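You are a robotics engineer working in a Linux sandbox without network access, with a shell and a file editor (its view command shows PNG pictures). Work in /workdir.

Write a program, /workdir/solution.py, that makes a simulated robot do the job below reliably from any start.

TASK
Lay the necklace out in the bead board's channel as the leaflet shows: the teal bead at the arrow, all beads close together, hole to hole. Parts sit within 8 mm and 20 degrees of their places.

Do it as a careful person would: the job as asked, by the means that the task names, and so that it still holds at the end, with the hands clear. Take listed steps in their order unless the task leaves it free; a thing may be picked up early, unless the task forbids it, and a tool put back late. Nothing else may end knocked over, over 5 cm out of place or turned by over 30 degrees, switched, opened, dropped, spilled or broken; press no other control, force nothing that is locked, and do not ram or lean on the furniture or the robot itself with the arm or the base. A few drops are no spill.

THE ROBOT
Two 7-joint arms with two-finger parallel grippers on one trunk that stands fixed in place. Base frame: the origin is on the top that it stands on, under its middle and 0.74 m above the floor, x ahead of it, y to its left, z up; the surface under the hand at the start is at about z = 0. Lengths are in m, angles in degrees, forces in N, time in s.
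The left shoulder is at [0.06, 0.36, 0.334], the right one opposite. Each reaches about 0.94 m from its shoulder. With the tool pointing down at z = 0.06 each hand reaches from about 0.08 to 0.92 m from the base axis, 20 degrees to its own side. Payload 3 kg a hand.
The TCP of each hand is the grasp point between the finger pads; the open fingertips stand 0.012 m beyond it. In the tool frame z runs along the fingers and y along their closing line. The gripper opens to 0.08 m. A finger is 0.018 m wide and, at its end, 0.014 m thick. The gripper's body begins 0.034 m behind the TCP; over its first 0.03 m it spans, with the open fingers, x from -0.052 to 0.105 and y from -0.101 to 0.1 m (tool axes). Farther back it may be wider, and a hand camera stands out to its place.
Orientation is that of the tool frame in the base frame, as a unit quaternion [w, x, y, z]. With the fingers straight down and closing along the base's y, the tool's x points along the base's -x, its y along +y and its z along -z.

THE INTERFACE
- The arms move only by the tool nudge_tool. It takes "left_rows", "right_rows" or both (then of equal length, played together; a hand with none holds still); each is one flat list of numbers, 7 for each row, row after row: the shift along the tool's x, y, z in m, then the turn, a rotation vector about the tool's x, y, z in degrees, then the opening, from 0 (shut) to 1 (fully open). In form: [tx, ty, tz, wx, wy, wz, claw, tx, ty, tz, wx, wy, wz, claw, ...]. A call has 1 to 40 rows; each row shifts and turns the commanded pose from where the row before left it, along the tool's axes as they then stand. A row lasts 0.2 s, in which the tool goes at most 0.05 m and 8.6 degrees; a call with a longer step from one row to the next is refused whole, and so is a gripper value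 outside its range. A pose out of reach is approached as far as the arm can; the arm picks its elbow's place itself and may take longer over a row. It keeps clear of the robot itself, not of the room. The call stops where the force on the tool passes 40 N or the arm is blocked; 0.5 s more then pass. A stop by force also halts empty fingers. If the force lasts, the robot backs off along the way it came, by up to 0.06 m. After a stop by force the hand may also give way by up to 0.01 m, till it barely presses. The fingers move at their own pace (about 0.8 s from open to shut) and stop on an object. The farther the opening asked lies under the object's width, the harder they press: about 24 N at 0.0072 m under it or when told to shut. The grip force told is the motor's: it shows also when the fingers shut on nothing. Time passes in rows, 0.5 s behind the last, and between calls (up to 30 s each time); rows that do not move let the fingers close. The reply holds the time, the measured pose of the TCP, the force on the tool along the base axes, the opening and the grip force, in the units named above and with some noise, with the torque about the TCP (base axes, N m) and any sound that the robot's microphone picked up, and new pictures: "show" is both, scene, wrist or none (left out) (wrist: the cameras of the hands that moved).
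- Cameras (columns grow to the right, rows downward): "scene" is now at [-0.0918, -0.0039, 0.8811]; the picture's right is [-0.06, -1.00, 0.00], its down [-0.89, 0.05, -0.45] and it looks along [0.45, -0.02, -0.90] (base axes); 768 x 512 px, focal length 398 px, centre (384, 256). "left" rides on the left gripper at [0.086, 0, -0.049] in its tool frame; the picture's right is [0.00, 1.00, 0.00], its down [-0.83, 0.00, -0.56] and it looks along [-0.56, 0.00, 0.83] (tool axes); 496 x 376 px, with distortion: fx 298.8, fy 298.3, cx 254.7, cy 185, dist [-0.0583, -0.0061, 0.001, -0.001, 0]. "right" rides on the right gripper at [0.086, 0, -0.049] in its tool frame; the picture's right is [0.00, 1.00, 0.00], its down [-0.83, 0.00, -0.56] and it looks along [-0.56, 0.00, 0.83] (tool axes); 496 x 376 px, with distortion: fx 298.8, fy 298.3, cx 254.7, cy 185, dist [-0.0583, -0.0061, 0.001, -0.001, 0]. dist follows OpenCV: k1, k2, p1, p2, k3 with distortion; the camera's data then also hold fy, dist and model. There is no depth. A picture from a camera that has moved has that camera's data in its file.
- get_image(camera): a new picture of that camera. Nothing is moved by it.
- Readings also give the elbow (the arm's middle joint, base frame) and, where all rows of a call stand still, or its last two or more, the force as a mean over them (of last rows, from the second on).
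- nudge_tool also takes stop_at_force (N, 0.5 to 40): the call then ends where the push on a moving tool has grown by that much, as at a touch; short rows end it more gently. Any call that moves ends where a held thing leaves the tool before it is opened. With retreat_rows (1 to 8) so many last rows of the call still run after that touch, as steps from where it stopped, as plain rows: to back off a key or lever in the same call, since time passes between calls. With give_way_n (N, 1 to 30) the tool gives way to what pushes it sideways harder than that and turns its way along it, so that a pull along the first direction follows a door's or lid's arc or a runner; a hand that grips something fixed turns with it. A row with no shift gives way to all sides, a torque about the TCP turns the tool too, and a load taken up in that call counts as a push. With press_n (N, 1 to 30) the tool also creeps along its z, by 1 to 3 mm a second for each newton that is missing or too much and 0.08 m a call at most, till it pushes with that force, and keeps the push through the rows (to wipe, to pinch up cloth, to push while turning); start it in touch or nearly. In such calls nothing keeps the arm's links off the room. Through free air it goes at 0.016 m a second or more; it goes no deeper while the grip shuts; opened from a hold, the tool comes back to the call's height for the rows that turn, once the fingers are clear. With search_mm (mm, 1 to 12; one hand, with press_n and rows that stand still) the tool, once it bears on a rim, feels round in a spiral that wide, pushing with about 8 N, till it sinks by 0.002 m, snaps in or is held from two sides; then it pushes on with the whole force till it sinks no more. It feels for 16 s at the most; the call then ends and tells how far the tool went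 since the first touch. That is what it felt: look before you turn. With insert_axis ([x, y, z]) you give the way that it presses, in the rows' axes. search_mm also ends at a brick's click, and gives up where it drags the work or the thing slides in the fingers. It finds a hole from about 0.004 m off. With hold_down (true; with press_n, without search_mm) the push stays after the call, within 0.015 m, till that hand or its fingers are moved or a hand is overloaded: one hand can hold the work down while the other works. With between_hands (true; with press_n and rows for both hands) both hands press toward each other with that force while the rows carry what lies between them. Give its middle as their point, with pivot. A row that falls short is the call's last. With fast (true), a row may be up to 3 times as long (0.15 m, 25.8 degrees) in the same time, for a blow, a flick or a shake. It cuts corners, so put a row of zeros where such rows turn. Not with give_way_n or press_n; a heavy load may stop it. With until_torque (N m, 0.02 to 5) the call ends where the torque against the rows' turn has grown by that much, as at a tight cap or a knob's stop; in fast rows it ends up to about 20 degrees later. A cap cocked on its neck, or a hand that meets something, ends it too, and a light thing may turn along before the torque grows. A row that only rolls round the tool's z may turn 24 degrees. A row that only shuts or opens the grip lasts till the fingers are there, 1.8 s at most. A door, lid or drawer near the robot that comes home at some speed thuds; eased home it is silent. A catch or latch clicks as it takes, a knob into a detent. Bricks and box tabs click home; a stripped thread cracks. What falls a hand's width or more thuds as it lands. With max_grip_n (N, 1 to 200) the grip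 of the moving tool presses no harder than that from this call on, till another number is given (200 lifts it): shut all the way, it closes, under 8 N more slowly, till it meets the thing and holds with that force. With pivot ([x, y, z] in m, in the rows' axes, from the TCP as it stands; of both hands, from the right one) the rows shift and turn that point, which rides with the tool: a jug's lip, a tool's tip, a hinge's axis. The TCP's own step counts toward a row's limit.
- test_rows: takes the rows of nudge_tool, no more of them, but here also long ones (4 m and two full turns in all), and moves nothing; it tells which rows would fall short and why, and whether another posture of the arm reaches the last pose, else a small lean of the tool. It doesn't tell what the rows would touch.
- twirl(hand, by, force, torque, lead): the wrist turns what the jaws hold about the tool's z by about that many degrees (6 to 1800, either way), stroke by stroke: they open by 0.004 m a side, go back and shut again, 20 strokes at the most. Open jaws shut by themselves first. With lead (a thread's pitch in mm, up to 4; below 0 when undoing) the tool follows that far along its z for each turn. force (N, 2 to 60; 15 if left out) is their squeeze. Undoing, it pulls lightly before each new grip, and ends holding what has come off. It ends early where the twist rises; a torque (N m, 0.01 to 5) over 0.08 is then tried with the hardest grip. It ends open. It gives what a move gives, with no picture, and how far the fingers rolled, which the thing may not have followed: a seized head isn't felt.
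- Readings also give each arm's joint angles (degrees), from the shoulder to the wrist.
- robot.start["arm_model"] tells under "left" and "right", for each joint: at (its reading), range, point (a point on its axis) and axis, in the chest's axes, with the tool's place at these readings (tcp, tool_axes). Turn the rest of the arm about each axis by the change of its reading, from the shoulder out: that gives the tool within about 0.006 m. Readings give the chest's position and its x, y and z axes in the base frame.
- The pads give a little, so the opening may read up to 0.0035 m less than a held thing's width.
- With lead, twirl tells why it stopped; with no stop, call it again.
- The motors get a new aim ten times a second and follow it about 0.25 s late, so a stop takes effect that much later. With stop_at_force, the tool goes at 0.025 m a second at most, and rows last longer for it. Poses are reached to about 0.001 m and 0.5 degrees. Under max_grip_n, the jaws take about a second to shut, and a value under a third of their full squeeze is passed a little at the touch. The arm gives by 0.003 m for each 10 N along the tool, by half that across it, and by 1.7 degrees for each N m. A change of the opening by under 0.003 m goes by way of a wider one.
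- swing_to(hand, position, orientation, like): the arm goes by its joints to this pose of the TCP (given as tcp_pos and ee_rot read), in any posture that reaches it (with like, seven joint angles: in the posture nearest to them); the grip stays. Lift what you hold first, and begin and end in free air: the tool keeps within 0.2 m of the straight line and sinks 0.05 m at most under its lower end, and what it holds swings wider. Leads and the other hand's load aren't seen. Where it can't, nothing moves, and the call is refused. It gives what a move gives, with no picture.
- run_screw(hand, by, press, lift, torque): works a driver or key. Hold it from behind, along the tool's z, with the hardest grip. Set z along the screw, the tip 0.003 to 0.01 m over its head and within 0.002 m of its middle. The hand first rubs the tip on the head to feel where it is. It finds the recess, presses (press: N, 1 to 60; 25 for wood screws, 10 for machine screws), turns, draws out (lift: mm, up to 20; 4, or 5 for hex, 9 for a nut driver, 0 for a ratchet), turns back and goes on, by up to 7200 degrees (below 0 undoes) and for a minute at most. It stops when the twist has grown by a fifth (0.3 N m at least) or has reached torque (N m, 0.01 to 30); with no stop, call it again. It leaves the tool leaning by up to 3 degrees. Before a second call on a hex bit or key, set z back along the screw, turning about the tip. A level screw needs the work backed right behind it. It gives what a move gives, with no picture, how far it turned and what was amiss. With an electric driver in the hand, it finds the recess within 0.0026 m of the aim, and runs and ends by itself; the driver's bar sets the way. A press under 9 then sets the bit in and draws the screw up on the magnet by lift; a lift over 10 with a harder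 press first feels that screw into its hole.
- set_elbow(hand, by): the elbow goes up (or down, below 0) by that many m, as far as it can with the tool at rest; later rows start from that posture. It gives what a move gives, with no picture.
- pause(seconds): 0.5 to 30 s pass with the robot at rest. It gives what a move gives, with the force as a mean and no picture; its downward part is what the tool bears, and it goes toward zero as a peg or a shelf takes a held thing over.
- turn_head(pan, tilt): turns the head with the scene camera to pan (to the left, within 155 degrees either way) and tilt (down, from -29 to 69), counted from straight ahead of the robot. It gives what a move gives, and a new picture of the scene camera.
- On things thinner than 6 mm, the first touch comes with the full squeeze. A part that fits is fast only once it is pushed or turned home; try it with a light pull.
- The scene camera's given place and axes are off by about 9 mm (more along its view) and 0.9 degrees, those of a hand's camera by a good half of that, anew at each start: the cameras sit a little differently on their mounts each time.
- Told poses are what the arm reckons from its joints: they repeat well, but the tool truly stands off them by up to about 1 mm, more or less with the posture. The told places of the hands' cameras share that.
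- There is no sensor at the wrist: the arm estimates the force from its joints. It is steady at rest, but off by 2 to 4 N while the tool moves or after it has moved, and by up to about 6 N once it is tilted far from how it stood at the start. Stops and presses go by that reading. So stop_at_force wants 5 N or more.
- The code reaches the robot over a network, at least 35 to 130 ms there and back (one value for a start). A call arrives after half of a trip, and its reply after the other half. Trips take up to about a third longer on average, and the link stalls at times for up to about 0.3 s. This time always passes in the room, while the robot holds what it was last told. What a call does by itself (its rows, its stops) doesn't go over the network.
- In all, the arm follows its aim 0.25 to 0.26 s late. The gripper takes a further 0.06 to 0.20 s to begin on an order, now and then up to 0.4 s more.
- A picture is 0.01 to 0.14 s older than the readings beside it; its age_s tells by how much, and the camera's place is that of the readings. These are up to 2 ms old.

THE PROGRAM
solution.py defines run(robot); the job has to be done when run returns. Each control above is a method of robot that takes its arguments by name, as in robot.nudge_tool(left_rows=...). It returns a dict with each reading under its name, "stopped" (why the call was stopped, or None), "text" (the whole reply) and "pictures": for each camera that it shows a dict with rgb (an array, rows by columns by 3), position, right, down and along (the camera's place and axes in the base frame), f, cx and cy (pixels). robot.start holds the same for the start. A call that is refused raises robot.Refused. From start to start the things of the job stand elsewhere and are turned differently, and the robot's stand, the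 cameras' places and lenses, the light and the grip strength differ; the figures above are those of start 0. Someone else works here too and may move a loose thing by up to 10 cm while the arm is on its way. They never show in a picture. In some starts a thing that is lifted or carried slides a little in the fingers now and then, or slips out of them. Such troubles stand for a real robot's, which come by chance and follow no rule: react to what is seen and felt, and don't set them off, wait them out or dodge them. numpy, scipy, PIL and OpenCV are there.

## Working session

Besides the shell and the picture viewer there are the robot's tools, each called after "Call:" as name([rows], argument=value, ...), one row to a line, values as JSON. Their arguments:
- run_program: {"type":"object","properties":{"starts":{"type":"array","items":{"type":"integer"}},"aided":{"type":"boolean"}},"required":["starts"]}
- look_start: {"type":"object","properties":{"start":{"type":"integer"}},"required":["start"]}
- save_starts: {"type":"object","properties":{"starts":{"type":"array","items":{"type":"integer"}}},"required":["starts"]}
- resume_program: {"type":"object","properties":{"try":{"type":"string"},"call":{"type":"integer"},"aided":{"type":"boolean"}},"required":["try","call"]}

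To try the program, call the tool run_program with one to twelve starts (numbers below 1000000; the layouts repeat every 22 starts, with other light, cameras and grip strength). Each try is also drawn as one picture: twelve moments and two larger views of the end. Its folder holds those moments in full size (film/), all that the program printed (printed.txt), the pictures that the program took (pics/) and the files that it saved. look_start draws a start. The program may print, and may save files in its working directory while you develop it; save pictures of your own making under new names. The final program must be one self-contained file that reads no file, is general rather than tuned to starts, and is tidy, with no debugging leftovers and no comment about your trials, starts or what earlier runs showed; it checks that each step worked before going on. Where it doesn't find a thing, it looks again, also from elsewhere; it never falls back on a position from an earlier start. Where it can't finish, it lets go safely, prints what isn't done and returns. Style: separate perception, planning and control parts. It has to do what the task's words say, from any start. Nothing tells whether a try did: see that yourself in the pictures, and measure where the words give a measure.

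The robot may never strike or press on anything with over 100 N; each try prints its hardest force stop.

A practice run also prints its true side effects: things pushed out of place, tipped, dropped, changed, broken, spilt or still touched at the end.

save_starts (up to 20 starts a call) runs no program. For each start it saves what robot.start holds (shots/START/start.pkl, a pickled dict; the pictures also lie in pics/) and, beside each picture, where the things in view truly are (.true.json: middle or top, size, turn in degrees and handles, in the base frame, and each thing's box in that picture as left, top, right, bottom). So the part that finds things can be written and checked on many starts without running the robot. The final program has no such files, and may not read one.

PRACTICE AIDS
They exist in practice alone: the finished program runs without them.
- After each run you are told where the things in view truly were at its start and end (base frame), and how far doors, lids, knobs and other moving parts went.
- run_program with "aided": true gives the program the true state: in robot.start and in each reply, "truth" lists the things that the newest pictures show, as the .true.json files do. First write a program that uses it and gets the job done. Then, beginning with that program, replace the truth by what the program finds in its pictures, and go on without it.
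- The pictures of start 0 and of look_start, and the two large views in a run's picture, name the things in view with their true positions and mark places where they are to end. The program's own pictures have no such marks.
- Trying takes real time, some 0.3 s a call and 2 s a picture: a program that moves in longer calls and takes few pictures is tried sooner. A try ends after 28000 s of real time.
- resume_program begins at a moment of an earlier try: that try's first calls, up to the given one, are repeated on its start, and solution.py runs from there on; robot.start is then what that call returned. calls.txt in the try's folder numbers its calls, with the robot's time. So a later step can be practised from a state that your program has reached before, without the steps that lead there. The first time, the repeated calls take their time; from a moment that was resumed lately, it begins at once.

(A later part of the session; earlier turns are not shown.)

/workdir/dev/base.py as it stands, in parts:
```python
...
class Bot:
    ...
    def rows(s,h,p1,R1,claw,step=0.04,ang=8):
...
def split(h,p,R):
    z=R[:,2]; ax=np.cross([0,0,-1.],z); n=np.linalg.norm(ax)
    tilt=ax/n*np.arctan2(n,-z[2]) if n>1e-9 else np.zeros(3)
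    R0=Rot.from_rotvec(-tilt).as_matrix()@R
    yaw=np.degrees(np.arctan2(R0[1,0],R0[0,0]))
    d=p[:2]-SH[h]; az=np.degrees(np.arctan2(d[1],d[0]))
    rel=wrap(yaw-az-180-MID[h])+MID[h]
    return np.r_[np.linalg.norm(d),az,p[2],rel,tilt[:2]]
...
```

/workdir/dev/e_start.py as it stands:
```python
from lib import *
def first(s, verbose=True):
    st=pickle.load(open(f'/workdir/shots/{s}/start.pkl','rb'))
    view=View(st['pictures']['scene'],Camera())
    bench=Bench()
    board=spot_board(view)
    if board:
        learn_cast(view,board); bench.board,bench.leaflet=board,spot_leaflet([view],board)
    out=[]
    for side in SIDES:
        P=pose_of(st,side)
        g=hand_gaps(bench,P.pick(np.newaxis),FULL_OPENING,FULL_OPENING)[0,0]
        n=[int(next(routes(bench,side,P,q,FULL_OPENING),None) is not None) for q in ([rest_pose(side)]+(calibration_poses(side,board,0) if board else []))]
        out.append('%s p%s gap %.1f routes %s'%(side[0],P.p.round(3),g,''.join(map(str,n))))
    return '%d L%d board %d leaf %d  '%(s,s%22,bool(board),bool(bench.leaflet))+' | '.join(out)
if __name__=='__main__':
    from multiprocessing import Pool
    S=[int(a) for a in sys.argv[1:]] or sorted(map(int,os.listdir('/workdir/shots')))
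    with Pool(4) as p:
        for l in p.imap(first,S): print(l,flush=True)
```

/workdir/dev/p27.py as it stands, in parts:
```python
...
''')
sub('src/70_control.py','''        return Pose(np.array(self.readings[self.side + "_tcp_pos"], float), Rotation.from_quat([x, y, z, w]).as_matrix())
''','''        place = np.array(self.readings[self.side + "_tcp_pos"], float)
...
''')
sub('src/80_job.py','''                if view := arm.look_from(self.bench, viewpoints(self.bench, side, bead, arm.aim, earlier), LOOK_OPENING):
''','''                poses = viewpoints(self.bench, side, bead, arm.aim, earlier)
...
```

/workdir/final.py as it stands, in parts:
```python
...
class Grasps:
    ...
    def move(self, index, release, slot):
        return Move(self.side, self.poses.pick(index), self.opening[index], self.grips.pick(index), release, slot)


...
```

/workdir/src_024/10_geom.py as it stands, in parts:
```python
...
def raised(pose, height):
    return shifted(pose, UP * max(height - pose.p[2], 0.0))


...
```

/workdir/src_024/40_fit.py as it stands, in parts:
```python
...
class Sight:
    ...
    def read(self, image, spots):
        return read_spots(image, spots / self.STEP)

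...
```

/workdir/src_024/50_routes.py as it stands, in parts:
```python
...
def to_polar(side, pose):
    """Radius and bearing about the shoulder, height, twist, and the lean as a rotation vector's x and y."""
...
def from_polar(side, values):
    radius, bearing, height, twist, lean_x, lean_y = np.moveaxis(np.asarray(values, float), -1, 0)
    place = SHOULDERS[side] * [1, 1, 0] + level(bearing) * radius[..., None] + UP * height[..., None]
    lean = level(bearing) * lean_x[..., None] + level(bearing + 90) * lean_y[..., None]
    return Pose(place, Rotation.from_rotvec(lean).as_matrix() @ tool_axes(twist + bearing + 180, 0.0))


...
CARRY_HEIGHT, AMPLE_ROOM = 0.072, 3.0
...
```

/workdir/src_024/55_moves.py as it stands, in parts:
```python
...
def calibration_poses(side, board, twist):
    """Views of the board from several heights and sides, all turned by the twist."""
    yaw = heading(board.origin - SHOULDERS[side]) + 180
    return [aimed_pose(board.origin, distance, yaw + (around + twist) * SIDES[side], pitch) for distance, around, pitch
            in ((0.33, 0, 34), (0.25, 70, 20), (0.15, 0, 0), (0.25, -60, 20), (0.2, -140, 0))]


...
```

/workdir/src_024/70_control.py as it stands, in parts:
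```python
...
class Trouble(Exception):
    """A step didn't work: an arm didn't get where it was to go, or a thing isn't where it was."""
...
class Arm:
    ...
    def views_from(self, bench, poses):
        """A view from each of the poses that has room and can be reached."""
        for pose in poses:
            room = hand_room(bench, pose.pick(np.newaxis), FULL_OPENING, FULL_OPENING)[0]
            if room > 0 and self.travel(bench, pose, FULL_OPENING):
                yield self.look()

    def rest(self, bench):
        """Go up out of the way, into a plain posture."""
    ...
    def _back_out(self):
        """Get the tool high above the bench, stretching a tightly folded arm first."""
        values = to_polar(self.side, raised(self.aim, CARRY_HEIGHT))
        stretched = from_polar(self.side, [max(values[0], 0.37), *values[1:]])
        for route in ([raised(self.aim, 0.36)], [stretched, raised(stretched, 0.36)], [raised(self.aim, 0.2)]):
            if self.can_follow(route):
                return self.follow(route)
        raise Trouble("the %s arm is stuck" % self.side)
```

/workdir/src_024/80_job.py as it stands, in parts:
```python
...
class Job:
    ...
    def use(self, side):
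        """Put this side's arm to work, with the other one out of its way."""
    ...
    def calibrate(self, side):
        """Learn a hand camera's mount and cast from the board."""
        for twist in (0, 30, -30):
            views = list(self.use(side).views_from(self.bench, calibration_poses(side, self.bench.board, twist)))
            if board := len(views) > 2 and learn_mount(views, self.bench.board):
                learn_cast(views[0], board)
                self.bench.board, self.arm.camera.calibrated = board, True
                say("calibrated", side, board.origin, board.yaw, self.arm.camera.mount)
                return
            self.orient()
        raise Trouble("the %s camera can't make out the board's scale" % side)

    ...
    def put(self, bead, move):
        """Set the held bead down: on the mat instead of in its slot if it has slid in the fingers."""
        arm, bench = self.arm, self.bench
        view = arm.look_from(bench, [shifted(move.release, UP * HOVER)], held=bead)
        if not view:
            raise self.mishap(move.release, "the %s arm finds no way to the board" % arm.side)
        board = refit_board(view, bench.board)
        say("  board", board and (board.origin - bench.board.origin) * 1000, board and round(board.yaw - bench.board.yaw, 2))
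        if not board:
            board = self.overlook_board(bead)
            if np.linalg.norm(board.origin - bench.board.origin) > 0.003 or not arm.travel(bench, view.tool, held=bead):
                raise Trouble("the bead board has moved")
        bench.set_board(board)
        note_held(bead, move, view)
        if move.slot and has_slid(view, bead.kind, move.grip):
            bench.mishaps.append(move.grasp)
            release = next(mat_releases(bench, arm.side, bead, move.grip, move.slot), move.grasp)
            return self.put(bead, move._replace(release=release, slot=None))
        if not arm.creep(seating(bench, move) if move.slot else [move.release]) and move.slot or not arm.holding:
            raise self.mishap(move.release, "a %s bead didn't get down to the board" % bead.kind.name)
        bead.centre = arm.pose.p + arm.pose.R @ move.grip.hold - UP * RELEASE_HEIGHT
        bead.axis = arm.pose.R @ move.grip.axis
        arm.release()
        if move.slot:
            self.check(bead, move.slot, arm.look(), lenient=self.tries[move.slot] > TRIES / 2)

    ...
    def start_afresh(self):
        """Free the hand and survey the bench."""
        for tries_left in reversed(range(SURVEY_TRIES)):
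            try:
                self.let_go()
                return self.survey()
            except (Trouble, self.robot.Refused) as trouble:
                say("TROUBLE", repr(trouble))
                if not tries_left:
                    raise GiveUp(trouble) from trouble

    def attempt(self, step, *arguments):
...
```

```bash
cd /workdir/dev; time python e_start.py > /tmp/start_before.txt; wc -l /tmp/start_before.txt; grep -v "board 1 leaf 1 .*routes 111111 .*routes 111111" /tmp/start_before.txt; cat build.py
```

```text
101 /tmp/start_before.txt
7 L7 board 1 leaf 1  l p[0.543 0.395 0.258] gap 27.8 routes 111111 | r p[ 0.683 -0.113  0.288] gap -6.9 routes 000000
10 L10 board 1 leaf 1  l p[0.663 0.044 0.347] gap -2.1 routes 000000 | r p[ 0.358 -0.416  0.275] gap 48.6 routes 111111
20 L20 board 1 leaf 1  l p[0.669 0.052 0.273] gap -3.8 routes 000000 | r p[ 0.447 -0.388  0.295] gap 40.6 routes 111111
119 L9 board 1 leaf 1  l p[0.663 0.111 0.319] gap -1.9 routes 000000 | r p[ 0.605 -0.338  0.337] gap 12.5 routes 111111
243 L1 board 1 leaf 1  l p[0.492 0.449 0.312] gap 33.0 routes 111111 | r p[ 0.672 -0.106  0.289] gap -4.4 routes 000000
248 L6 board 1 leaf 1  l p[0.665 0.198 0.345] gap -2.5 routes 000000 | r p[ 0.524 -0.226  0.31 ] gap 24.2 routes 111111
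import glob,re,ast
s=''.join(open(f).read() for f in sorted(glob.glob('/workdir/src/*.py')))
s=''.join(l for l in s.splitlines(True) if not re.match(r'\s*((say|note|note_move|note_held)\(|SCORE\[0\])',l))
s=re.sub(r'\n{4,}','\n\n\n',s)
ast.parse(s); assert not re.search(r'\b(say|note|note_move|note_held|move_text)\(|SCORE\[',s)
open('/workdir/final.py','w').write(s)
print(len(s.splitlines()),'lines')
for i,l in enumerate(s.splitlines(),1):
    if len(l)>120: print(i,len(l),l)
# unused / undefined names
t=ast.parse(s); import builtins
loads={n.id for n in ast.walk(t) if isinstance(n,ast.Name) and isinstance(n.ctx,ast.Load)}|{n.attr for n in ast.walk(t) if isinstance(n,ast.Attribute)}
defs={n.id for n in ast.walk(t) if isinstance(n,ast.Name) and isinstance(n.ctx,ast.Store)}|{n.name for n in ast.walk(t) if isinstance(n,(ast.FunctionDef,ast.ClassDef))}|{a.arg for a in ast.walk(t) if isinstance(a,ast.arg)}|{(a.asname or a.name) for n in ast.walk(t) if isinstance(n,(ast.Import,ast.ImportFrom)) for a in n.names}|{n.name for n in ast.walk(t) if isinstance(n,ast.ExceptHandler)}
print('unused',defs-loads-{None,'_','run','__init__'})
print('undefined',{n.id for n in ast.walk(t) if isinstance(n,ast.Name) and isinstance(n.ctx,ast.Load)}-defs-set(dir(builtins)))
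for f in ast.walk(t):
    if isinstance(f,ast.FunctionDef):
        st={n.id for n in ast.walk(f) if isinstance(n,ast.Name) and isinstance(n.ctx,ast.Store)}|{a.arg for a in f.args.args}
        ld={n.id for n in ast.walk(f) if isinstance(n,ast.Name) and isinstance(n.ctx,ast.Load)}
        if st-ld-{'_','self'}: print('unused in',f.name,st-ld-{'_','self'})
real	0m24.927s
user	0m47.208s
sys	0m0.943s
```

```bash
cd /workdir; python - <<'E'
import re
def sub(f,a,b):
    s=open(f).read(); assert s.count(a)==1,(f,a); open(f,'w').write(s.replace(a,b))
sub('src/70_control.py','''        """Get the tool high above the bench, stretching a tightly folded arm first."""
        values = to_polar(self.side, raised(self.aim, CARRY_HEIGHT))
        stretched = from_polar(self.side, [max(values[0], 0.37), *values[1:]])
        for route in ([raised(self.aim, 0.36)], [stretched, raised(stretched, 0.36)], [raised(self.aim, 0.2)]):
''','''        """Get the tool high above the bench and away from the walls, stretching a tightly folded arm first."""
        radius, bearing, height, *attitude = to_polar(self.side, raised(self.aim, CARRY_HEIGHT))
        drawn_in = from_polar(self.side, [min(radius, 0.45), bearing, max(height, 0.36), *attitude])
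        stretched = from_polar(self.side, [max(radius, 0.37), bearing, height, *attitude])
        for route in ([raised(self.aim, 0.36), drawn_in], [stretched, raised(stretched, 0.36)],
                      [raised(self.aim, 0.2)]):
''')
sub('src/80_job.py','''            views = list(self.use(side).views_from(self.bench, calibration_poses(side, self.bench.board, twist)))
''','''            self.use(side).rest(self.bench)
            views = list(self.arm.views_from(self.bench, calibration_poses(side, self.bench.board, twist)))
''')
sub('src/80_job.py','''raise Trouble("the %s camera can't make out the board's scale" % side)''','''raise Trouble("the %s camera gets too few good views of the board" % side)''')
E
cd dev; python build.py; cd ..; head -5 runs/025_start105/calls.txt; for r in runs/024_* runs/025_*; do echo $r $(awk '{print $4}' $r/calls.txt | sort | uniq -c | tr '\n' ' '); awk 'NF>4' $r/calls.txt | cut -c1-200; done
```

```text
1852 lines
unused set()
undefined set()
1 0.1 s test_rows
2 0.9 s nudge_tool
3 1.1 s get_image
4 1.5 s test_rows
5 4.5 s nudge_tool
runs/024_start100 181 get_image 339 nudge_tool 9 set_elbow 264 test_rows
runs/024_start101 169 get_image 329 nudge_tool 15 set_elbow 1 swing_to 251 test_rows
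runs/024_start102 182 get_image 329 nudge_tool 16 set_elbow 2 swing_to 270 test_rows
runs/024_start104 137 get_image 250 nudge_tool 7 set_elbow 3 swing_to 190 test_rows
runs/024_start81 180 get_image 329 nudge_tool 14 set_elbow 1 swing_to 260 test_rows
runs/025_start105 141 get_image 266 nudge_tool 4 set_elbow 1 swing_to 203 test_rows
runs/025_start108 182 get_image 339 nudge_tool 13 set_elbow 1 swing_to 270 test_rows
runs/025_start110 168 get_image 325 nudge_tool 9 set_elbow 3 swing_to 247 test_rows
runs/025_start114 160 get_image 303 nudge_tool 14 set_elbow 2 swing_to 239 test_rows
runs/025_start119 13 get_image 7 nudge_tool 1 swing_to 7 test_rows
runs/025_start120 151 get_image 289 nudge_tool 13 set_elbow 2 swing_to 220 test_rows
```

```bash
cd /workdir; ls runs/025_start110 runs/025_start110/film; ls runs/025_start110/pics | wc -l; cat dev/e_final.py
```

```text
runs/025_start110:
calls.txt
film
film.png
pics
printed.txt
solution.py

runs/025_start110/film:
00_0s.png
01_33s.png
02_72s.png
03_114s.png
04_163s.png
05_231s.png
06_359s.png
07_495s.png
08_650s.png
09_760s.png
10_888s.png
11_1029s.png
342
from lib import *
KD={k.name:k for k in KINDS}
for run in sys.argv[1:]:
    f=open(f'../runs/{run}/calls.pkl','rb'); last=None
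    while True:
        try: c=pickle.load(f)
        except EOFError: break
        if isinstance(c[2],dict) and c[2].get('truth'): last=c[2]['truth']
    b=[t for t in last if 'bead board' in t['name']][0]; F=Frame(np.r_[b['centre'][:2],.02],b['yaw'])
    row=[]
    for slot in ROW:
        T=[t for t in last if slot.kind.name in t['name'] and np.linalg.norm(t['centre']-slot.centre(F))<.012]
        row.append((slot,T[0]) if T else None)
    miss=[np.linalg.norm(t['centre']-s.centre(F))*1e3 for s,t in filter(None,row)]
    ang=[line_angle(level(t['yaw']),s.direction(F)) for s,t in filter(None,row)]
    gaps=[(np.linalg.norm((a[1]['centre']-b[1]['centre'])[:2])-a[0].kind.half-b[0].kind.half)*1e3 for a,b in zip(row,row[1:]) if a and b]
    print(run,len(miss),'miss %.1f angle %.0f gaps %.1f..%.1f'%(max(miss),max(ang),min(gaps),max(gaps)))
```

```bash
cd /workdir; python - <<'E'
def sub(f,a,b):
    s=open(f).read(); assert s.count(a)==1,(f,a); open(f,'w').write(s.replace(a,b))
sub('src/80_job.py','''            say("TROUBLE", repr(trouble))
            self.up_to_date = False
''','''            say("TROUBLE", repr(trouble))
            print("Looking again: %s" % trouble)
            self.up_to_date = False
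''')
sub('src/80_job.py','''            bench.mishaps.append(move.grasp)
            release = next(''','''            print("Gripping again: a %s bead has slid in the fingers" % bead.kind.name)
            bench.mishaps.append(move.grasp)
            release = next(''')
E
cd dev; python build.py; cd ..; cp final.py solution.py
```

```text
1854 lines
unused set()
undefined set()
```

Call:
run_program(starts=[119,10,20,248,7,243])

```text
start 119: the program ran to its end; ended at 999 s after 800 calls; force stops 0; side effects: none; picture: runs/030_start119/film.png
truly, at the start (base frame, m): bead board middle [0.259, -0.067, 0.01], turned -86.0 degrees; large teal barrel bead middle [0.317, 0.147, 0.026], turned 76.0 degrees; gold melon bead middle [0.378, 0.17, 0.019], turned -90.0 degrees; gold melon bead middle [0.378, 0.114, 0.019], turned -90.0 degrees; red barrel bead middle [0.315, 0.229, 0.024], turned -34.0 degrees; red barrel bead middle [0.13, -0.269, 0.012], turned -112.0 degrees; white melon bead middle [0.42, -0.213, 0.011], turned -146.0 degrees; white melon bead middle [0.364, -0.373, 0.021], turned -28.0 degrees; blue barrel bead middle [0.393, -0.455, 0.021], turned -105.0 degrees; blue barrel bead middle [0.378, 0.226, 0.021], turned -90.0 degrees; orange faceted bead middle [0.467, 0.154, 0.01], turned 104.0 degrees; orange faceted bead middle [0.404, 0.319, 0.01], turned -25.0 degrees; green barrel bead middle [0.427, 0.268, 0.019], turned -90.0 degrees; green barrel bead middle [0.11, -0.197, 0.01], turned 117.0 degrees; purple faceted bead middle [0.321, -0.51, 0.009], turned -46.0 degrees; purple faceted bead middle [0.207, 0.238, 0.009], turned -115.0 degrees
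truly, at the end (base frame, m): bead board middle [0.259, -0.067, 0.01], turned -86.0 degrees; large teal barrel bead middle [0.187, -0.073, 0.032], turned 94.0 degrees; gold melon bead middle [0.193, -0.098, 0.028], turned 111.0 degrees; gold melon bead middle [0.189, -0.047, 0.027], turned -103.0 degrees; red barrel bead middle [0.204, -0.118, 0.03], turned 126.0 degrees; red barrel bead middle [0.197, -0.026, 0.03], turned 61.0 degrees; white melon bead middle [0.212, -0.007, 0.028], turned -138.0 degrees; white melon bead middle [0.221, -0.134, 0.028], turned -35.0 degrees; blue barrel bead middle [0.241, -0.145, 0.029], turned -22.0 degrees; blue barrel bead middle [0.229, 0.007, 0.029], turned 32.0 degrees; orange faceted bead middle [0.263, -0.151, 0.028], turned -6.0 degrees; orange faceted bead middle [0.251, 0.016, 0.028], turned 15.0 degrees; green barrel bead middle [0.273, 0.019, 0.027], turned -176.0 degrees; green barrel bead middle [0.285, -0.15, 0.027], turned 1.0 degrees; purple faceted bead middle [0.305, -0.149, 0.026], turned 4.0 degrees; purple faceted bead middle [0.293, 0.02, 0.026], turned -175.0 degrees
Looking again: the fingers met something beside a red bead
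Looking again: no red bead is to be had
The necklace is laid out.

start 10: the program ran to its end; ended at 991 s after 748 calls; force stops 0; side effects: none; picture: runs/030_start10/film.png
truly, at the start (base frame, m): bead board middle [0.31, -0.126, 0.01], turned -87.0 degrees; large teal barrel bead middle [0.181, 0.078, 0.014], turned -109.0 degrees; gold melon bead middle [0.32, 0.117, 0.019], turned -90.0 degrees; gold melon bead middle [0.32, 0.074, 0.02], turned 5.0 degrees; red barrel bead middle [0.143, 0.146, 0.012], turned -110.0 degrees; white melon bead middle [0.416, -0.3, 0.011], turned -30.0 degrees; white melon bead middle [0.32, -0.357, 0.02], turned -90.0 degrees; blue barrel bead middle [0.444, -0.514, 0.011], turned -38.0 degrees; blue barrel bead middle [0.32, 0.173, 0.021], turned -90.0 degrees; orange faceted bead middle [0.37, 0.075, 0.019], turned -90.0 degrees; orange faceted bead middle [0.32, 0.246, 0.02], turned -26.0 degrees; green barrel bead middle [0.506, 0.122, 0.01], turned 153.0 degrees; green barrel bead middle [0.27, -0.411, 0.02], turned -143.0 degrees; purple faceted bead middle [0.32, -0.469, 0.018], turned -90.0 degrees; purple faceted bead middle [0.172, 0.203, 0.009], turned -119.0 degrees; black barrel bead middle [0.32, -0.301, 0.018], turned -90.0 degrees
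truly, at the end (base frame, m): bead board middle [0.31, -0.126, 0.01], turned -87.0 degrees; large teal barrel bead middle [0.237, -0.13, 0.032], turned -89.0 degrees; gold melon bead middle [0.244, -0.156, 0.028], turned 111.0 degrees; gold melon bead middle [0.24, -0.105, 0.027], turned 76.0 degrees; red barrel bead middle [0.248, -0.084, 0.03], turned 62.0 degrees; red barrel bead middle [0.254, -0.176, 0.03], turned -56.0 degrees; white melon bead middle [0.262, -0.065, 0.028], turned -138.0 degrees; white melon bead middle [0.271, -0.192, 0.028], turned 144.0 degrees; blue barrel bead middle [0.29, -0.203, 0.029], turned -25.0 degrees; blue barrel bead middle [0.281, -0.051, 0.029], turned 30.0 degrees; orange faceted bead middle [0.302, -0.043, 0.028], turned 13.0 degrees; orange faceted bead middle [0.312, -0.209, 0.028], turned -4.0 degrees; green barrel bead middle [0.324, -0.04, 0.027], turned -174.0 degrees; green barrel bead middle [0.333, -0.21, 0.027], turned 3.0 degrees; purple faceted bead middle [0.355, -0.208, 0.026], turned 3.0 degrees; purple faceted bead middle [0.346, -0.039, 0.026], turned 2.0 degrees
Looking again: a teal bead isn't where it was
Looking again: a red bead didn't get down to the board
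The necklace is laid out.

start 20: the program ran to its end; ended at 857 s after 650 calls; force stops 0; side effects: none; picture: runs/030_start20/film.png
truly, at the start (base frame, m): bead board middle [0.313, -0.121, 0.01], turned -88.0 degrees; large teal barrel bead middle [0.149, 0.091, 0.014], turned -179.0 degrees; gold melon bead middle [0.316, 0.119, 0.019], turned -88.0 degrees; gold melon bead middle [0.318, 0.063, 0.019], turned -88.0 degrees; red barrel bead middle [0.153, 0.199, 0.012], turned 77.0 degrees; white melon bead middle [0.451, -0.321, 0.011], turned 169.0 degrees; white melon bead middle [0.326, -0.354, 0.02], turned -88.0 degrees; blue barrel bead middle [0.463, -0.459, 0.011], turned -172.0 degrees; blue barrel bead middle [0.314, 0.175, 0.021], turned -88.0 degrees; orange faceted bead middle [0.386, 0.014, 0.011], turned 0.0 degrees; orange faceted bead middle [0.301, 0.283, 0.01], turned -95.0 degrees; green barrel bead middle [0.453, 0.189, 0.01], turned -45.0 degrees; purple faceted bead middle [0.348, -0.553, 0.009], turned -33.0 degrees; purple faceted bead middle [0.362, 0.307, 0.009], turned -115.0 degrees; black barrel bead middle [0.324, -0.298, 0.018], turned -88.0 degrees; black barrel bead middle [0.169, -0.269, 0.009], turned -122.0 degrees
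truly, at the end (base frame, m): bead board middle [0.313, -0.121, 0.01], turned -88.0 degrees; large teal barrel bead middle [0.241, -0.122, 0.032], turned -88.0 degrees; gold melon bead middle [0.246, -0.148, 0.028], turned 110.0 degrees; gold melon bead middle [0.245, -0.096, 0.027], turned -106.0 degrees; red barrel bead middle [0.253, -0.076, 0.03], turned -120.0 degrees; red barrel bead middle [0.255, -0.168, 0.03], turned -56.0 degrees; white melon bead middle [0.268, -0.058, 0.028], turned -139.0 degrees; white melon bead middle [0.271, -0.185, 0.028], turned 141.0 degrees; blue barrel bead middle [0.29, -0.198, 0.029], turned -25.0 degrees; blue barrel bead middle [0.287, -0.045, 0.029], turned 29.0 degrees; orange faceted bead middle [0.309, -0.037, 0.028], turned -172.0 degrees; orange faceted bead middle [0.314, -0.205, 0.028], turned -7.0 degrees; green barrel bead middle [0.329, -0.036, 0.027], turned -178.0 degrees; green barrel bead middle [0.335, -0.205, 0.027], turned 2.0 degrees; purple faceted bead middle [0.354, -0.205, 0.026], turned -178.0 degrees; purple faceted bead middle [0.351, -0.035, 0.026], turned 2.0 degrees
The necklace is laid out.

start 248: the program ran to its end; ended at 975 s after 727 calls; force stops 0; side effects: none; picture: runs/030_start248/film.png
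truly, at the start (base frame, m): bead board middle [0.341, -0.036, 0.01], turned -173.0 degrees; large teal barrel bead middle [0.222, 0.181, 0.014], turned -36.0 degrees; gold melon bead middle [0.351, 0.21, 0.019], turned -88.0 degrees; red barrel bead middle [0.284, 0.254, 0.025], turned 90.0 degrees; red barrel bead middle [0.221, -0.265, 0.012], turned 82.0 degrees; white melon bead middle [0.425, -0.198, 0.01], turned 118.0 degrees; white melon bead middle [0.32, -0.316, 0.02], turned -93.0 degrees; blue barrel bead middle [0.415, -0.365, 0.011], turned 78.0 degrees; blue barrel bead middle [0.349, 0.266, 0.021], turned -88.0 degrees; orange faceted bead middle [0.402, 0.17, 0.019], turned -88.0 degrees; orange faceted bead middle [0.353, 0.384, 0.01], turned -137.0 degrees; green barrel bead middle [0.508, 0.286, 0.01], turned -170.0 degrees; green barrel bead middle [0.27, -0.285, 0.019], turned -90.0 degrees; purple faceted bead middle [0.345, -0.459, 0.009], turned 115.0 degrees; purple faceted bead middle [0.223, 0.323, 0.009], turned 115.0 degrees; pink barrel bead middle [0.523, -0.29, 0.008], turned -19.0 degrees
truly, at the end (base frame, m): bead board middle [0.341, -0.036, 0.01], turned -173.0 degrees; large teal barrel bead middle [0.332, 0.036, 0.032], turned 6.0 degrees; gold melon bead middle [0.307, 0.029, 0.027], turned -157.0 degrees; gold melon bead middle [0.358, 0.035, 0.027], turned -10.0 degrees; red barrel bead middle [0.288, 0.017, 0.03], turned 39.0 degrees; red barrel bead middle [0.38, 0.028, 0.03], turned 154.0 degrees; white melon bead middle [0.398, 0.015, 0.028], turned 144.0 degrees; white melon bead middle [0.272, 0.0, 0.028], turned -122.0 degrees; blue barrel bead middle [0.262, -0.021, 0.029], turned -111.0 degrees; blue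 barrel bead middle [0.413, -0.002, 0.029], turned -58.0 degrees; orange faceted bead middle [0.423, -0.023, 0.028], turned -74.0 degrees; orange faceted bead middle [0.258, -0.043, 0.028], turned 88.0 degrees; green barrel bead middle [0.428, -0.045, 0.027], turned 96.0 degrees; green barrel bead middle [0.259, -0.065, 0.027], turned -83.0 degrees; purple faceted bead middle [0.262, -0.086, 0.027], turned -78.0 degrees; purple faceted bead middle [0.43, -0.065, 0.026], turned 97.0 degrees
Looking again: stopped in row 14 (right hand): the held thing left the tool; the commanded pose is now the measured one
The necklace is laid out.

start 7: the program ran to its end; ended at 1015 s after 768 calls; force stops 0; side effects: none; picture: runs/030_start7/film.png
truly, at the start (base frame, m): bead board middle [0.272, 0.082, 0.01], turned -1.0 degrees; large teal barrel bead middle [0.229, 0.282, 0.016], turned -13.0 degrees; gold melon bead middle [0.32, 0.317, 0.019], turned -90.0 degrees; gold melon bead middle [0.32, 0.261, 0.019], turned -90.0 degrees; red barrel bead middle [0.27, 0.376, 0.023], turned -151.0 degrees; red barrel bead middle [0.166, -0.257, 0.012], turned 100.0 degrees; white melon bead middle [0.453, -0.141, 0.011], turned -91.0 degrees; white melon bead middle [0.32, -0.157, 0.02], turned -90.0 degrees; blue barrel bead middle [0.439, -0.288, 0.011], turned -85.0 degrees; blue barrel bead middle [0.32, 0.373, 0.021], turned -90.0 degrees; orange faceted bead middle [0.438, 0.312, 0.01], turned 130.0 degrees; orange faceted bead middle [0.369, 0.408, 0.02], turned 104.0 degrees; green barrel bead middle [0.494, 0.4, 0.01], turned 172.0 degrees; green barrel bead middle [0.215, -0.104, 0.01], turned -119.0 degrees; purple faceted bead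 middle [0.329, -0.354, 0.009], turned 15.0 degrees; black barrel bead middle [0.433, 0.041, 0.009], turned -173.0 degrees
truly, at the end (base frame, m): bead board middle [0.272, 0.082, 0.01], turned -1.0 degrees; large teal barrel bead middle [0.27, 0.01, 0.032], turned -2.0 degrees; gold melon bead middle [0.244, 0.014, 0.027], turned 162.0 degrees; red barrel bead middle [0.316, 0.022, 0.03], turned -150.0 degrees; red barrel bead middle [0.224, 0.024, 0.03], turned 147.0 degrees; white melon bead middle [0.207, 0.04, 0.028], turned -55.0 degrees; white melon bead middle [0.334, 0.037, 0.028], turned -130.0 degrees; blue barrel bead middle [0.348, 0.055, 0.029], turned -119.0 degrees; blue barrel bead middle [0.195, 0.059, 0.029], turned -63.0 degrees; orange faceted bead middle [0.355, 0.077, 0.028], turned 81.0 degrees; orange faceted bead middle [0.188, 0.081, 0.028], turned -83.0 degrees; green barrel bead middle [0.357, 0.098, 0.027], turned 89.0 degrees; green barrel bead middle [0.187, 0.103, 0.027], turned 90.0 degrees; purple faceted bead middle [0.358, 0.12, 0.026], turned 89.0 degrees; purple faceted bead middle [0.188, 0.124, 0.026], turned 88.0 degrees; black barrel bead middle [0.358, 0.139, 0.026], turned -91.0 degrees
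Gripping again: a orange bead has slid in the fingers
The necklace is laid out.

start 243: the program ran to its end; ended at 929 s after 682 calls; force stops 0; side effects: none; picture: runs/030_start243/film.png
truly, at the start (base frame, m): bead board middle [0.278, 0.079, 0.01], turned -86.0 degrees; large teal barrel bead middle [0.257, 0.289, 0.027], turned -106.0 degrees; gold melon bead middle [0.32, 0.317, 0.019], turned -90.0 degrees; gold melon bead middle [0.32, 0.261, 0.019], turned -90.0 degrees; red barrel bead middle [0.27, 0.39, 0.023], turned -176.0 degrees; red barrel bead middle [0.173, -0.275, 0.022], turned 75.0 degrees; white melon bead middle [0.437, -0.023, 0.011], turned 6.0 degrees; white melon bead middle [0.238, -0.213, 0.02], turned 90.0 degrees; blue barrel bead middle [0.433, -0.278, 0.011], turned 152.0 degrees; blue barrel bead middle [0.32, 0.373, 0.021], turned -90.0 degrees; orange faceted bead middle [0.37, 0.275, 0.019], turned -90.0 degrees; orange faceted bead middle [0.354, 0.481, 0.01], turned -179.0 degrees; green barrel bead middle [0.422, 0.438, 0.009], turned -89.0 degrees; green barrel bead middle [0.19, -0.207, 0.02], turned 46.0 degrees; purple faceted bead middle [0.217, -0.31, 0.018], turned -103.0 degrees; black barrel bead middle [0.253, -0.146, 0.018], turned -103.0 degrees
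truly, at the end (base frame, m): bead board middle [0.278, 0.079, 0.01], turned -86.0 degrees; large teal barrel bead middle [0.206, 0.075, 0.032], turned -87.0 degrees; gold melon bead middle [0.212, 0.049, 0.028], turned -69.0 degrees; gold melon bead middle [0.209, 0.101, 0.027], turned 77.0 degrees; red barrel bead middle [0.217, 0.122, 0.03], turned -117.0 degrees; red barrel bead middle [0.222, 0.03, 0.03], turned -55.0 degrees; white melon bead middle [0.232, 0.14, 0.028], turned -137.0 degrees; white melon bead middle [0.239, 0.013, 0.028], turned -37.0 degrees; blue barrel bead middle [0.258, 0.002, 0.029], turned -23.0 degrees; blue barrel bead middle [0.25, 0.154, 0.029], turned 30.0 degrees; orange faceted bead middle [0.271, 0.162, 0.028], turned 13.0 degrees; orange faceted bead middle [0.28, -0.004, 0.028], turned 173.0 degrees; green barrel bead middle [0.293, 0.165, 0.027], turned -176.0 degrees; green barrel bead middle [0.303, -0.005, 0.027], turned 4.0 degrees; purple faceted bead middle [0.323, -0.003, 0.026], turned 2.0 degrees; purple faceted bead middle [0.312, 0.166, 0.026], turned -176.0 degrees
Gripping again: a teal bead has slid in the fingers
The necklace is laid out.
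```

```bash
cd /workdir; cmp solution.py final.py && echo same; ls runs/030_start7/film runs/030_start7/pics | tail -22; python -c "
from PIL import Image
import glob
print(Image.open(sorted(glob.glob('runs/030_start7/film/*'))[-1]).size)"
```

```text
same
786_right.json
786_right.png
789_right.json
789_right.png
792_right.json
792_right.png
795_right.json
795_right.png
798_right.json
798_right.png
801_right.json
801_right.png
804_right.json
804_right.png
807_right.json
807_right.png
810_right.json
810_right.png
813_right.json
813_right.png
816_right.json
816_right.png
(640, 400)
```

View /workdir/runs/030_start7/film.png

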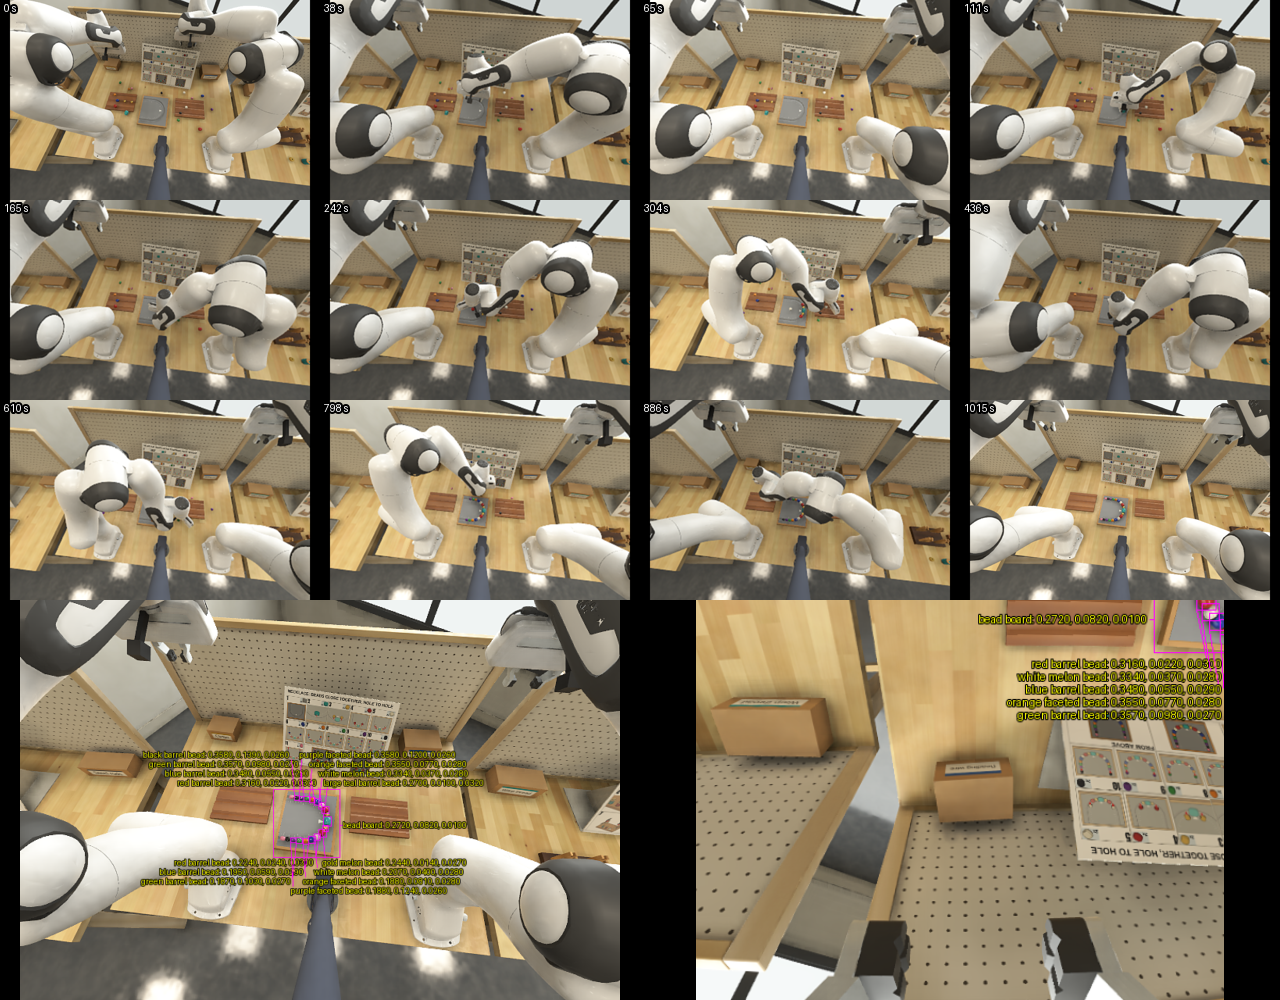

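```bash
cd /workdir; cat > dev/e_ends.py <<'E'
import sys,glob,cv2,numpy as np
out=sys.argv[1]; rows=[]
for run in sys.argv[2:]:
    P=sorted(glob.glob(f'/workdir/runs/{run}/pics/*.png'),key=lambda f:int(f.split('/')[-1].split('_')[0]))
    ims=[cv2.resize(cv2.imread(P[k]),(330,250),interpolation=cv2.INTER_AREA) for k in (-19,-10,-1)]
    last=cv2.imread(sorted(glob.glob(f'/workdir/runs/{run}/film/*.png'))[-1])
    ims.append(cv2.resize(last[110:310,190:454],(330,250),interpolation=cv2.INTER_CUBIC))
    r=np.hstack(ims); cv2.putText(r,run,(5,18),0,.6,(0,255,255),2); rows.append(r)
cv2.imwrite(out,np.vstack(rows))
E
python dev/e_ends.py v/ends030.png 030_start119 030_start10 030_start20 030_start248 030_start7 030_start243
```

```text
(no output)
```

View /workdir/v/ends030.png

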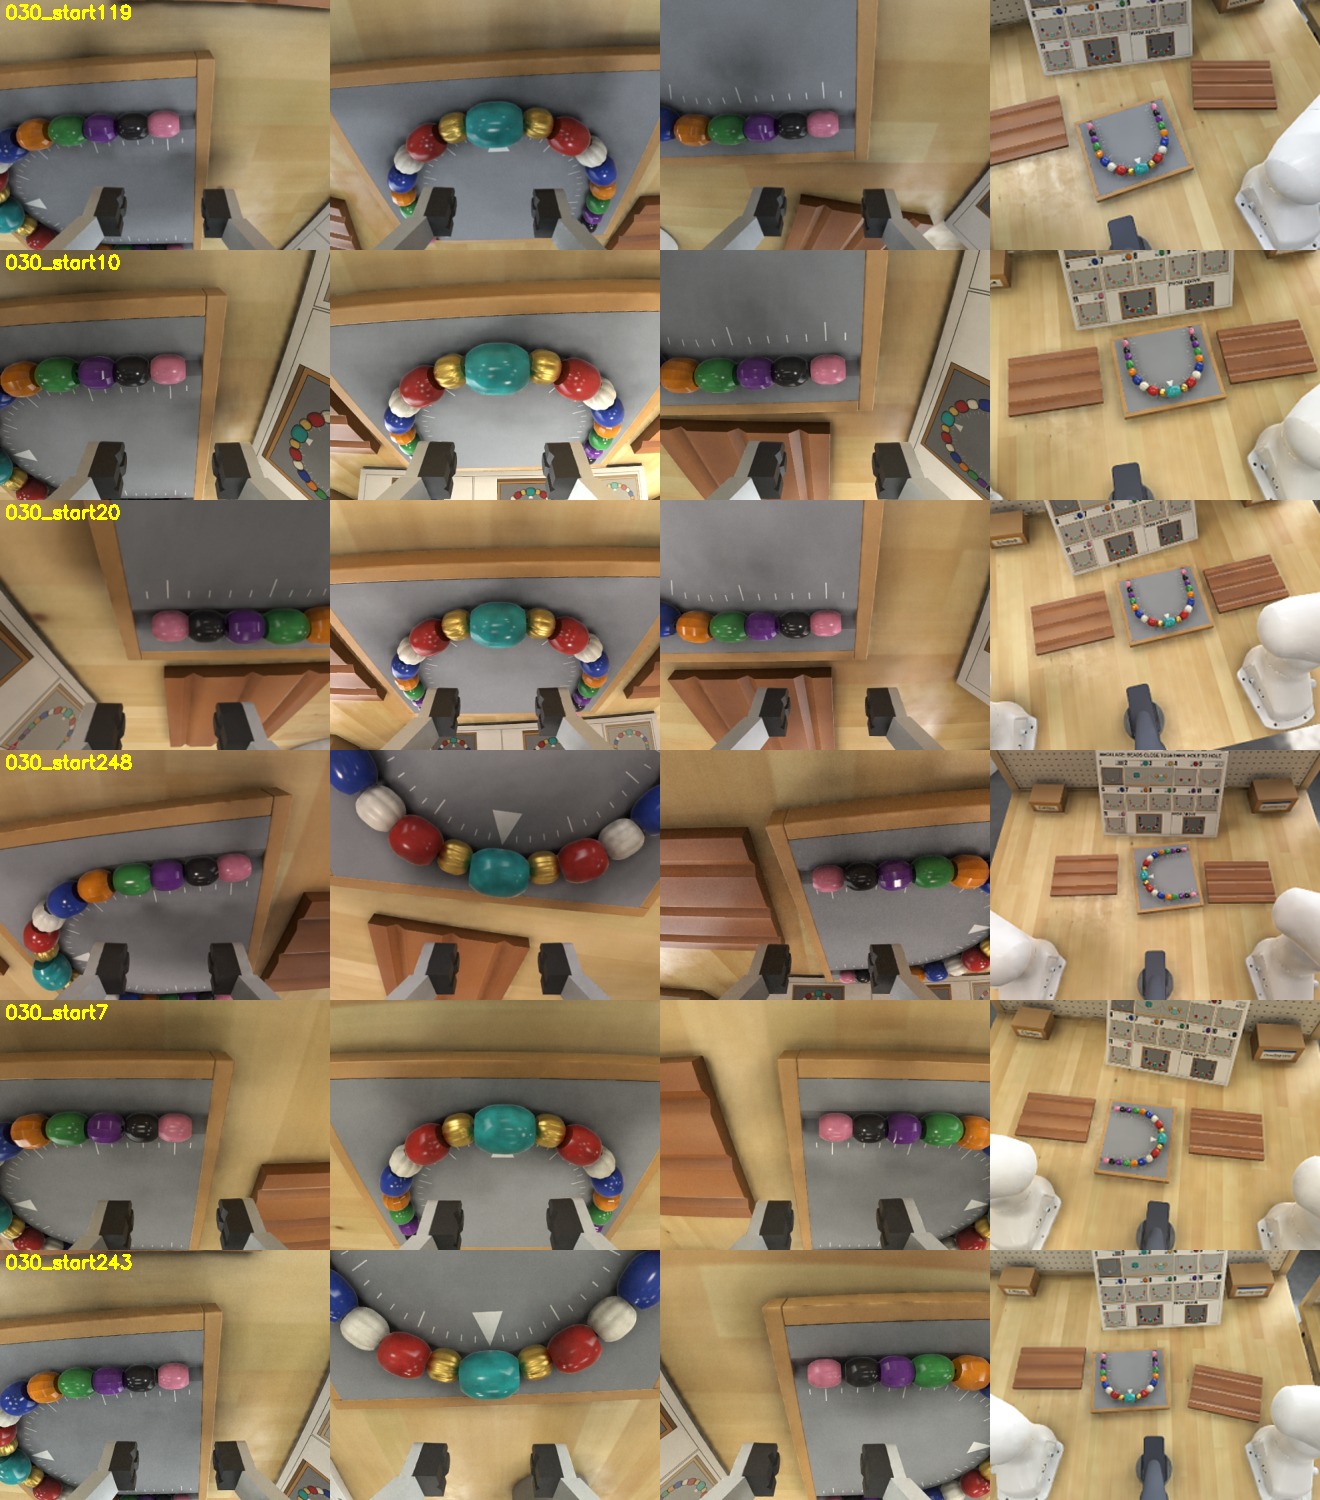

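```bash
cd /workdir; sed -i 's/\ba %s bead/the %s bead/g' src/*.py; cd dev; python build.py; cd ..; diff final.py solution.py | grep -c '^<'; grep -n '%s bead' final.py; cp final.py solution.py; rm -rf src_031; cp -r src src_031
```

```text
1854 lines
unused set()
undefined set()
8
197:        return "the %s bead %s" % (self.kind.name, where)
1647:                raise Trouble("the %s bead isn't where it was" % bead.kind.name)
1663:        raise NoWay("no hand gets a look at the %s bead" % bead.kind.name)
1687:            raise self.mishap(move.grasp, "the %s arm finds no way to the %s bead" % (arm.side, bead.kind.name))
1690:            raise self.mishap(move.grasp, "the %s bead has moved" % bead.kind.name)
1692:            raise self.mishap(move.grasp, "the fingers met something beside the %s bead" % bead.kind.name)
1696:            raise self.mishap(move.grasp, "the fingers missed the %s bead" % bead.kind.name)
1713:            print("Gripping again: the %s bead has slid in the fingers" % bead.kind.name)
1718:            raise self.mishap(move.release, "the %s bead didn't get down to the board" % bead.kind.name)
1782:            raise NoWay("no %s bead is to be had" % slot.kind.name)
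```

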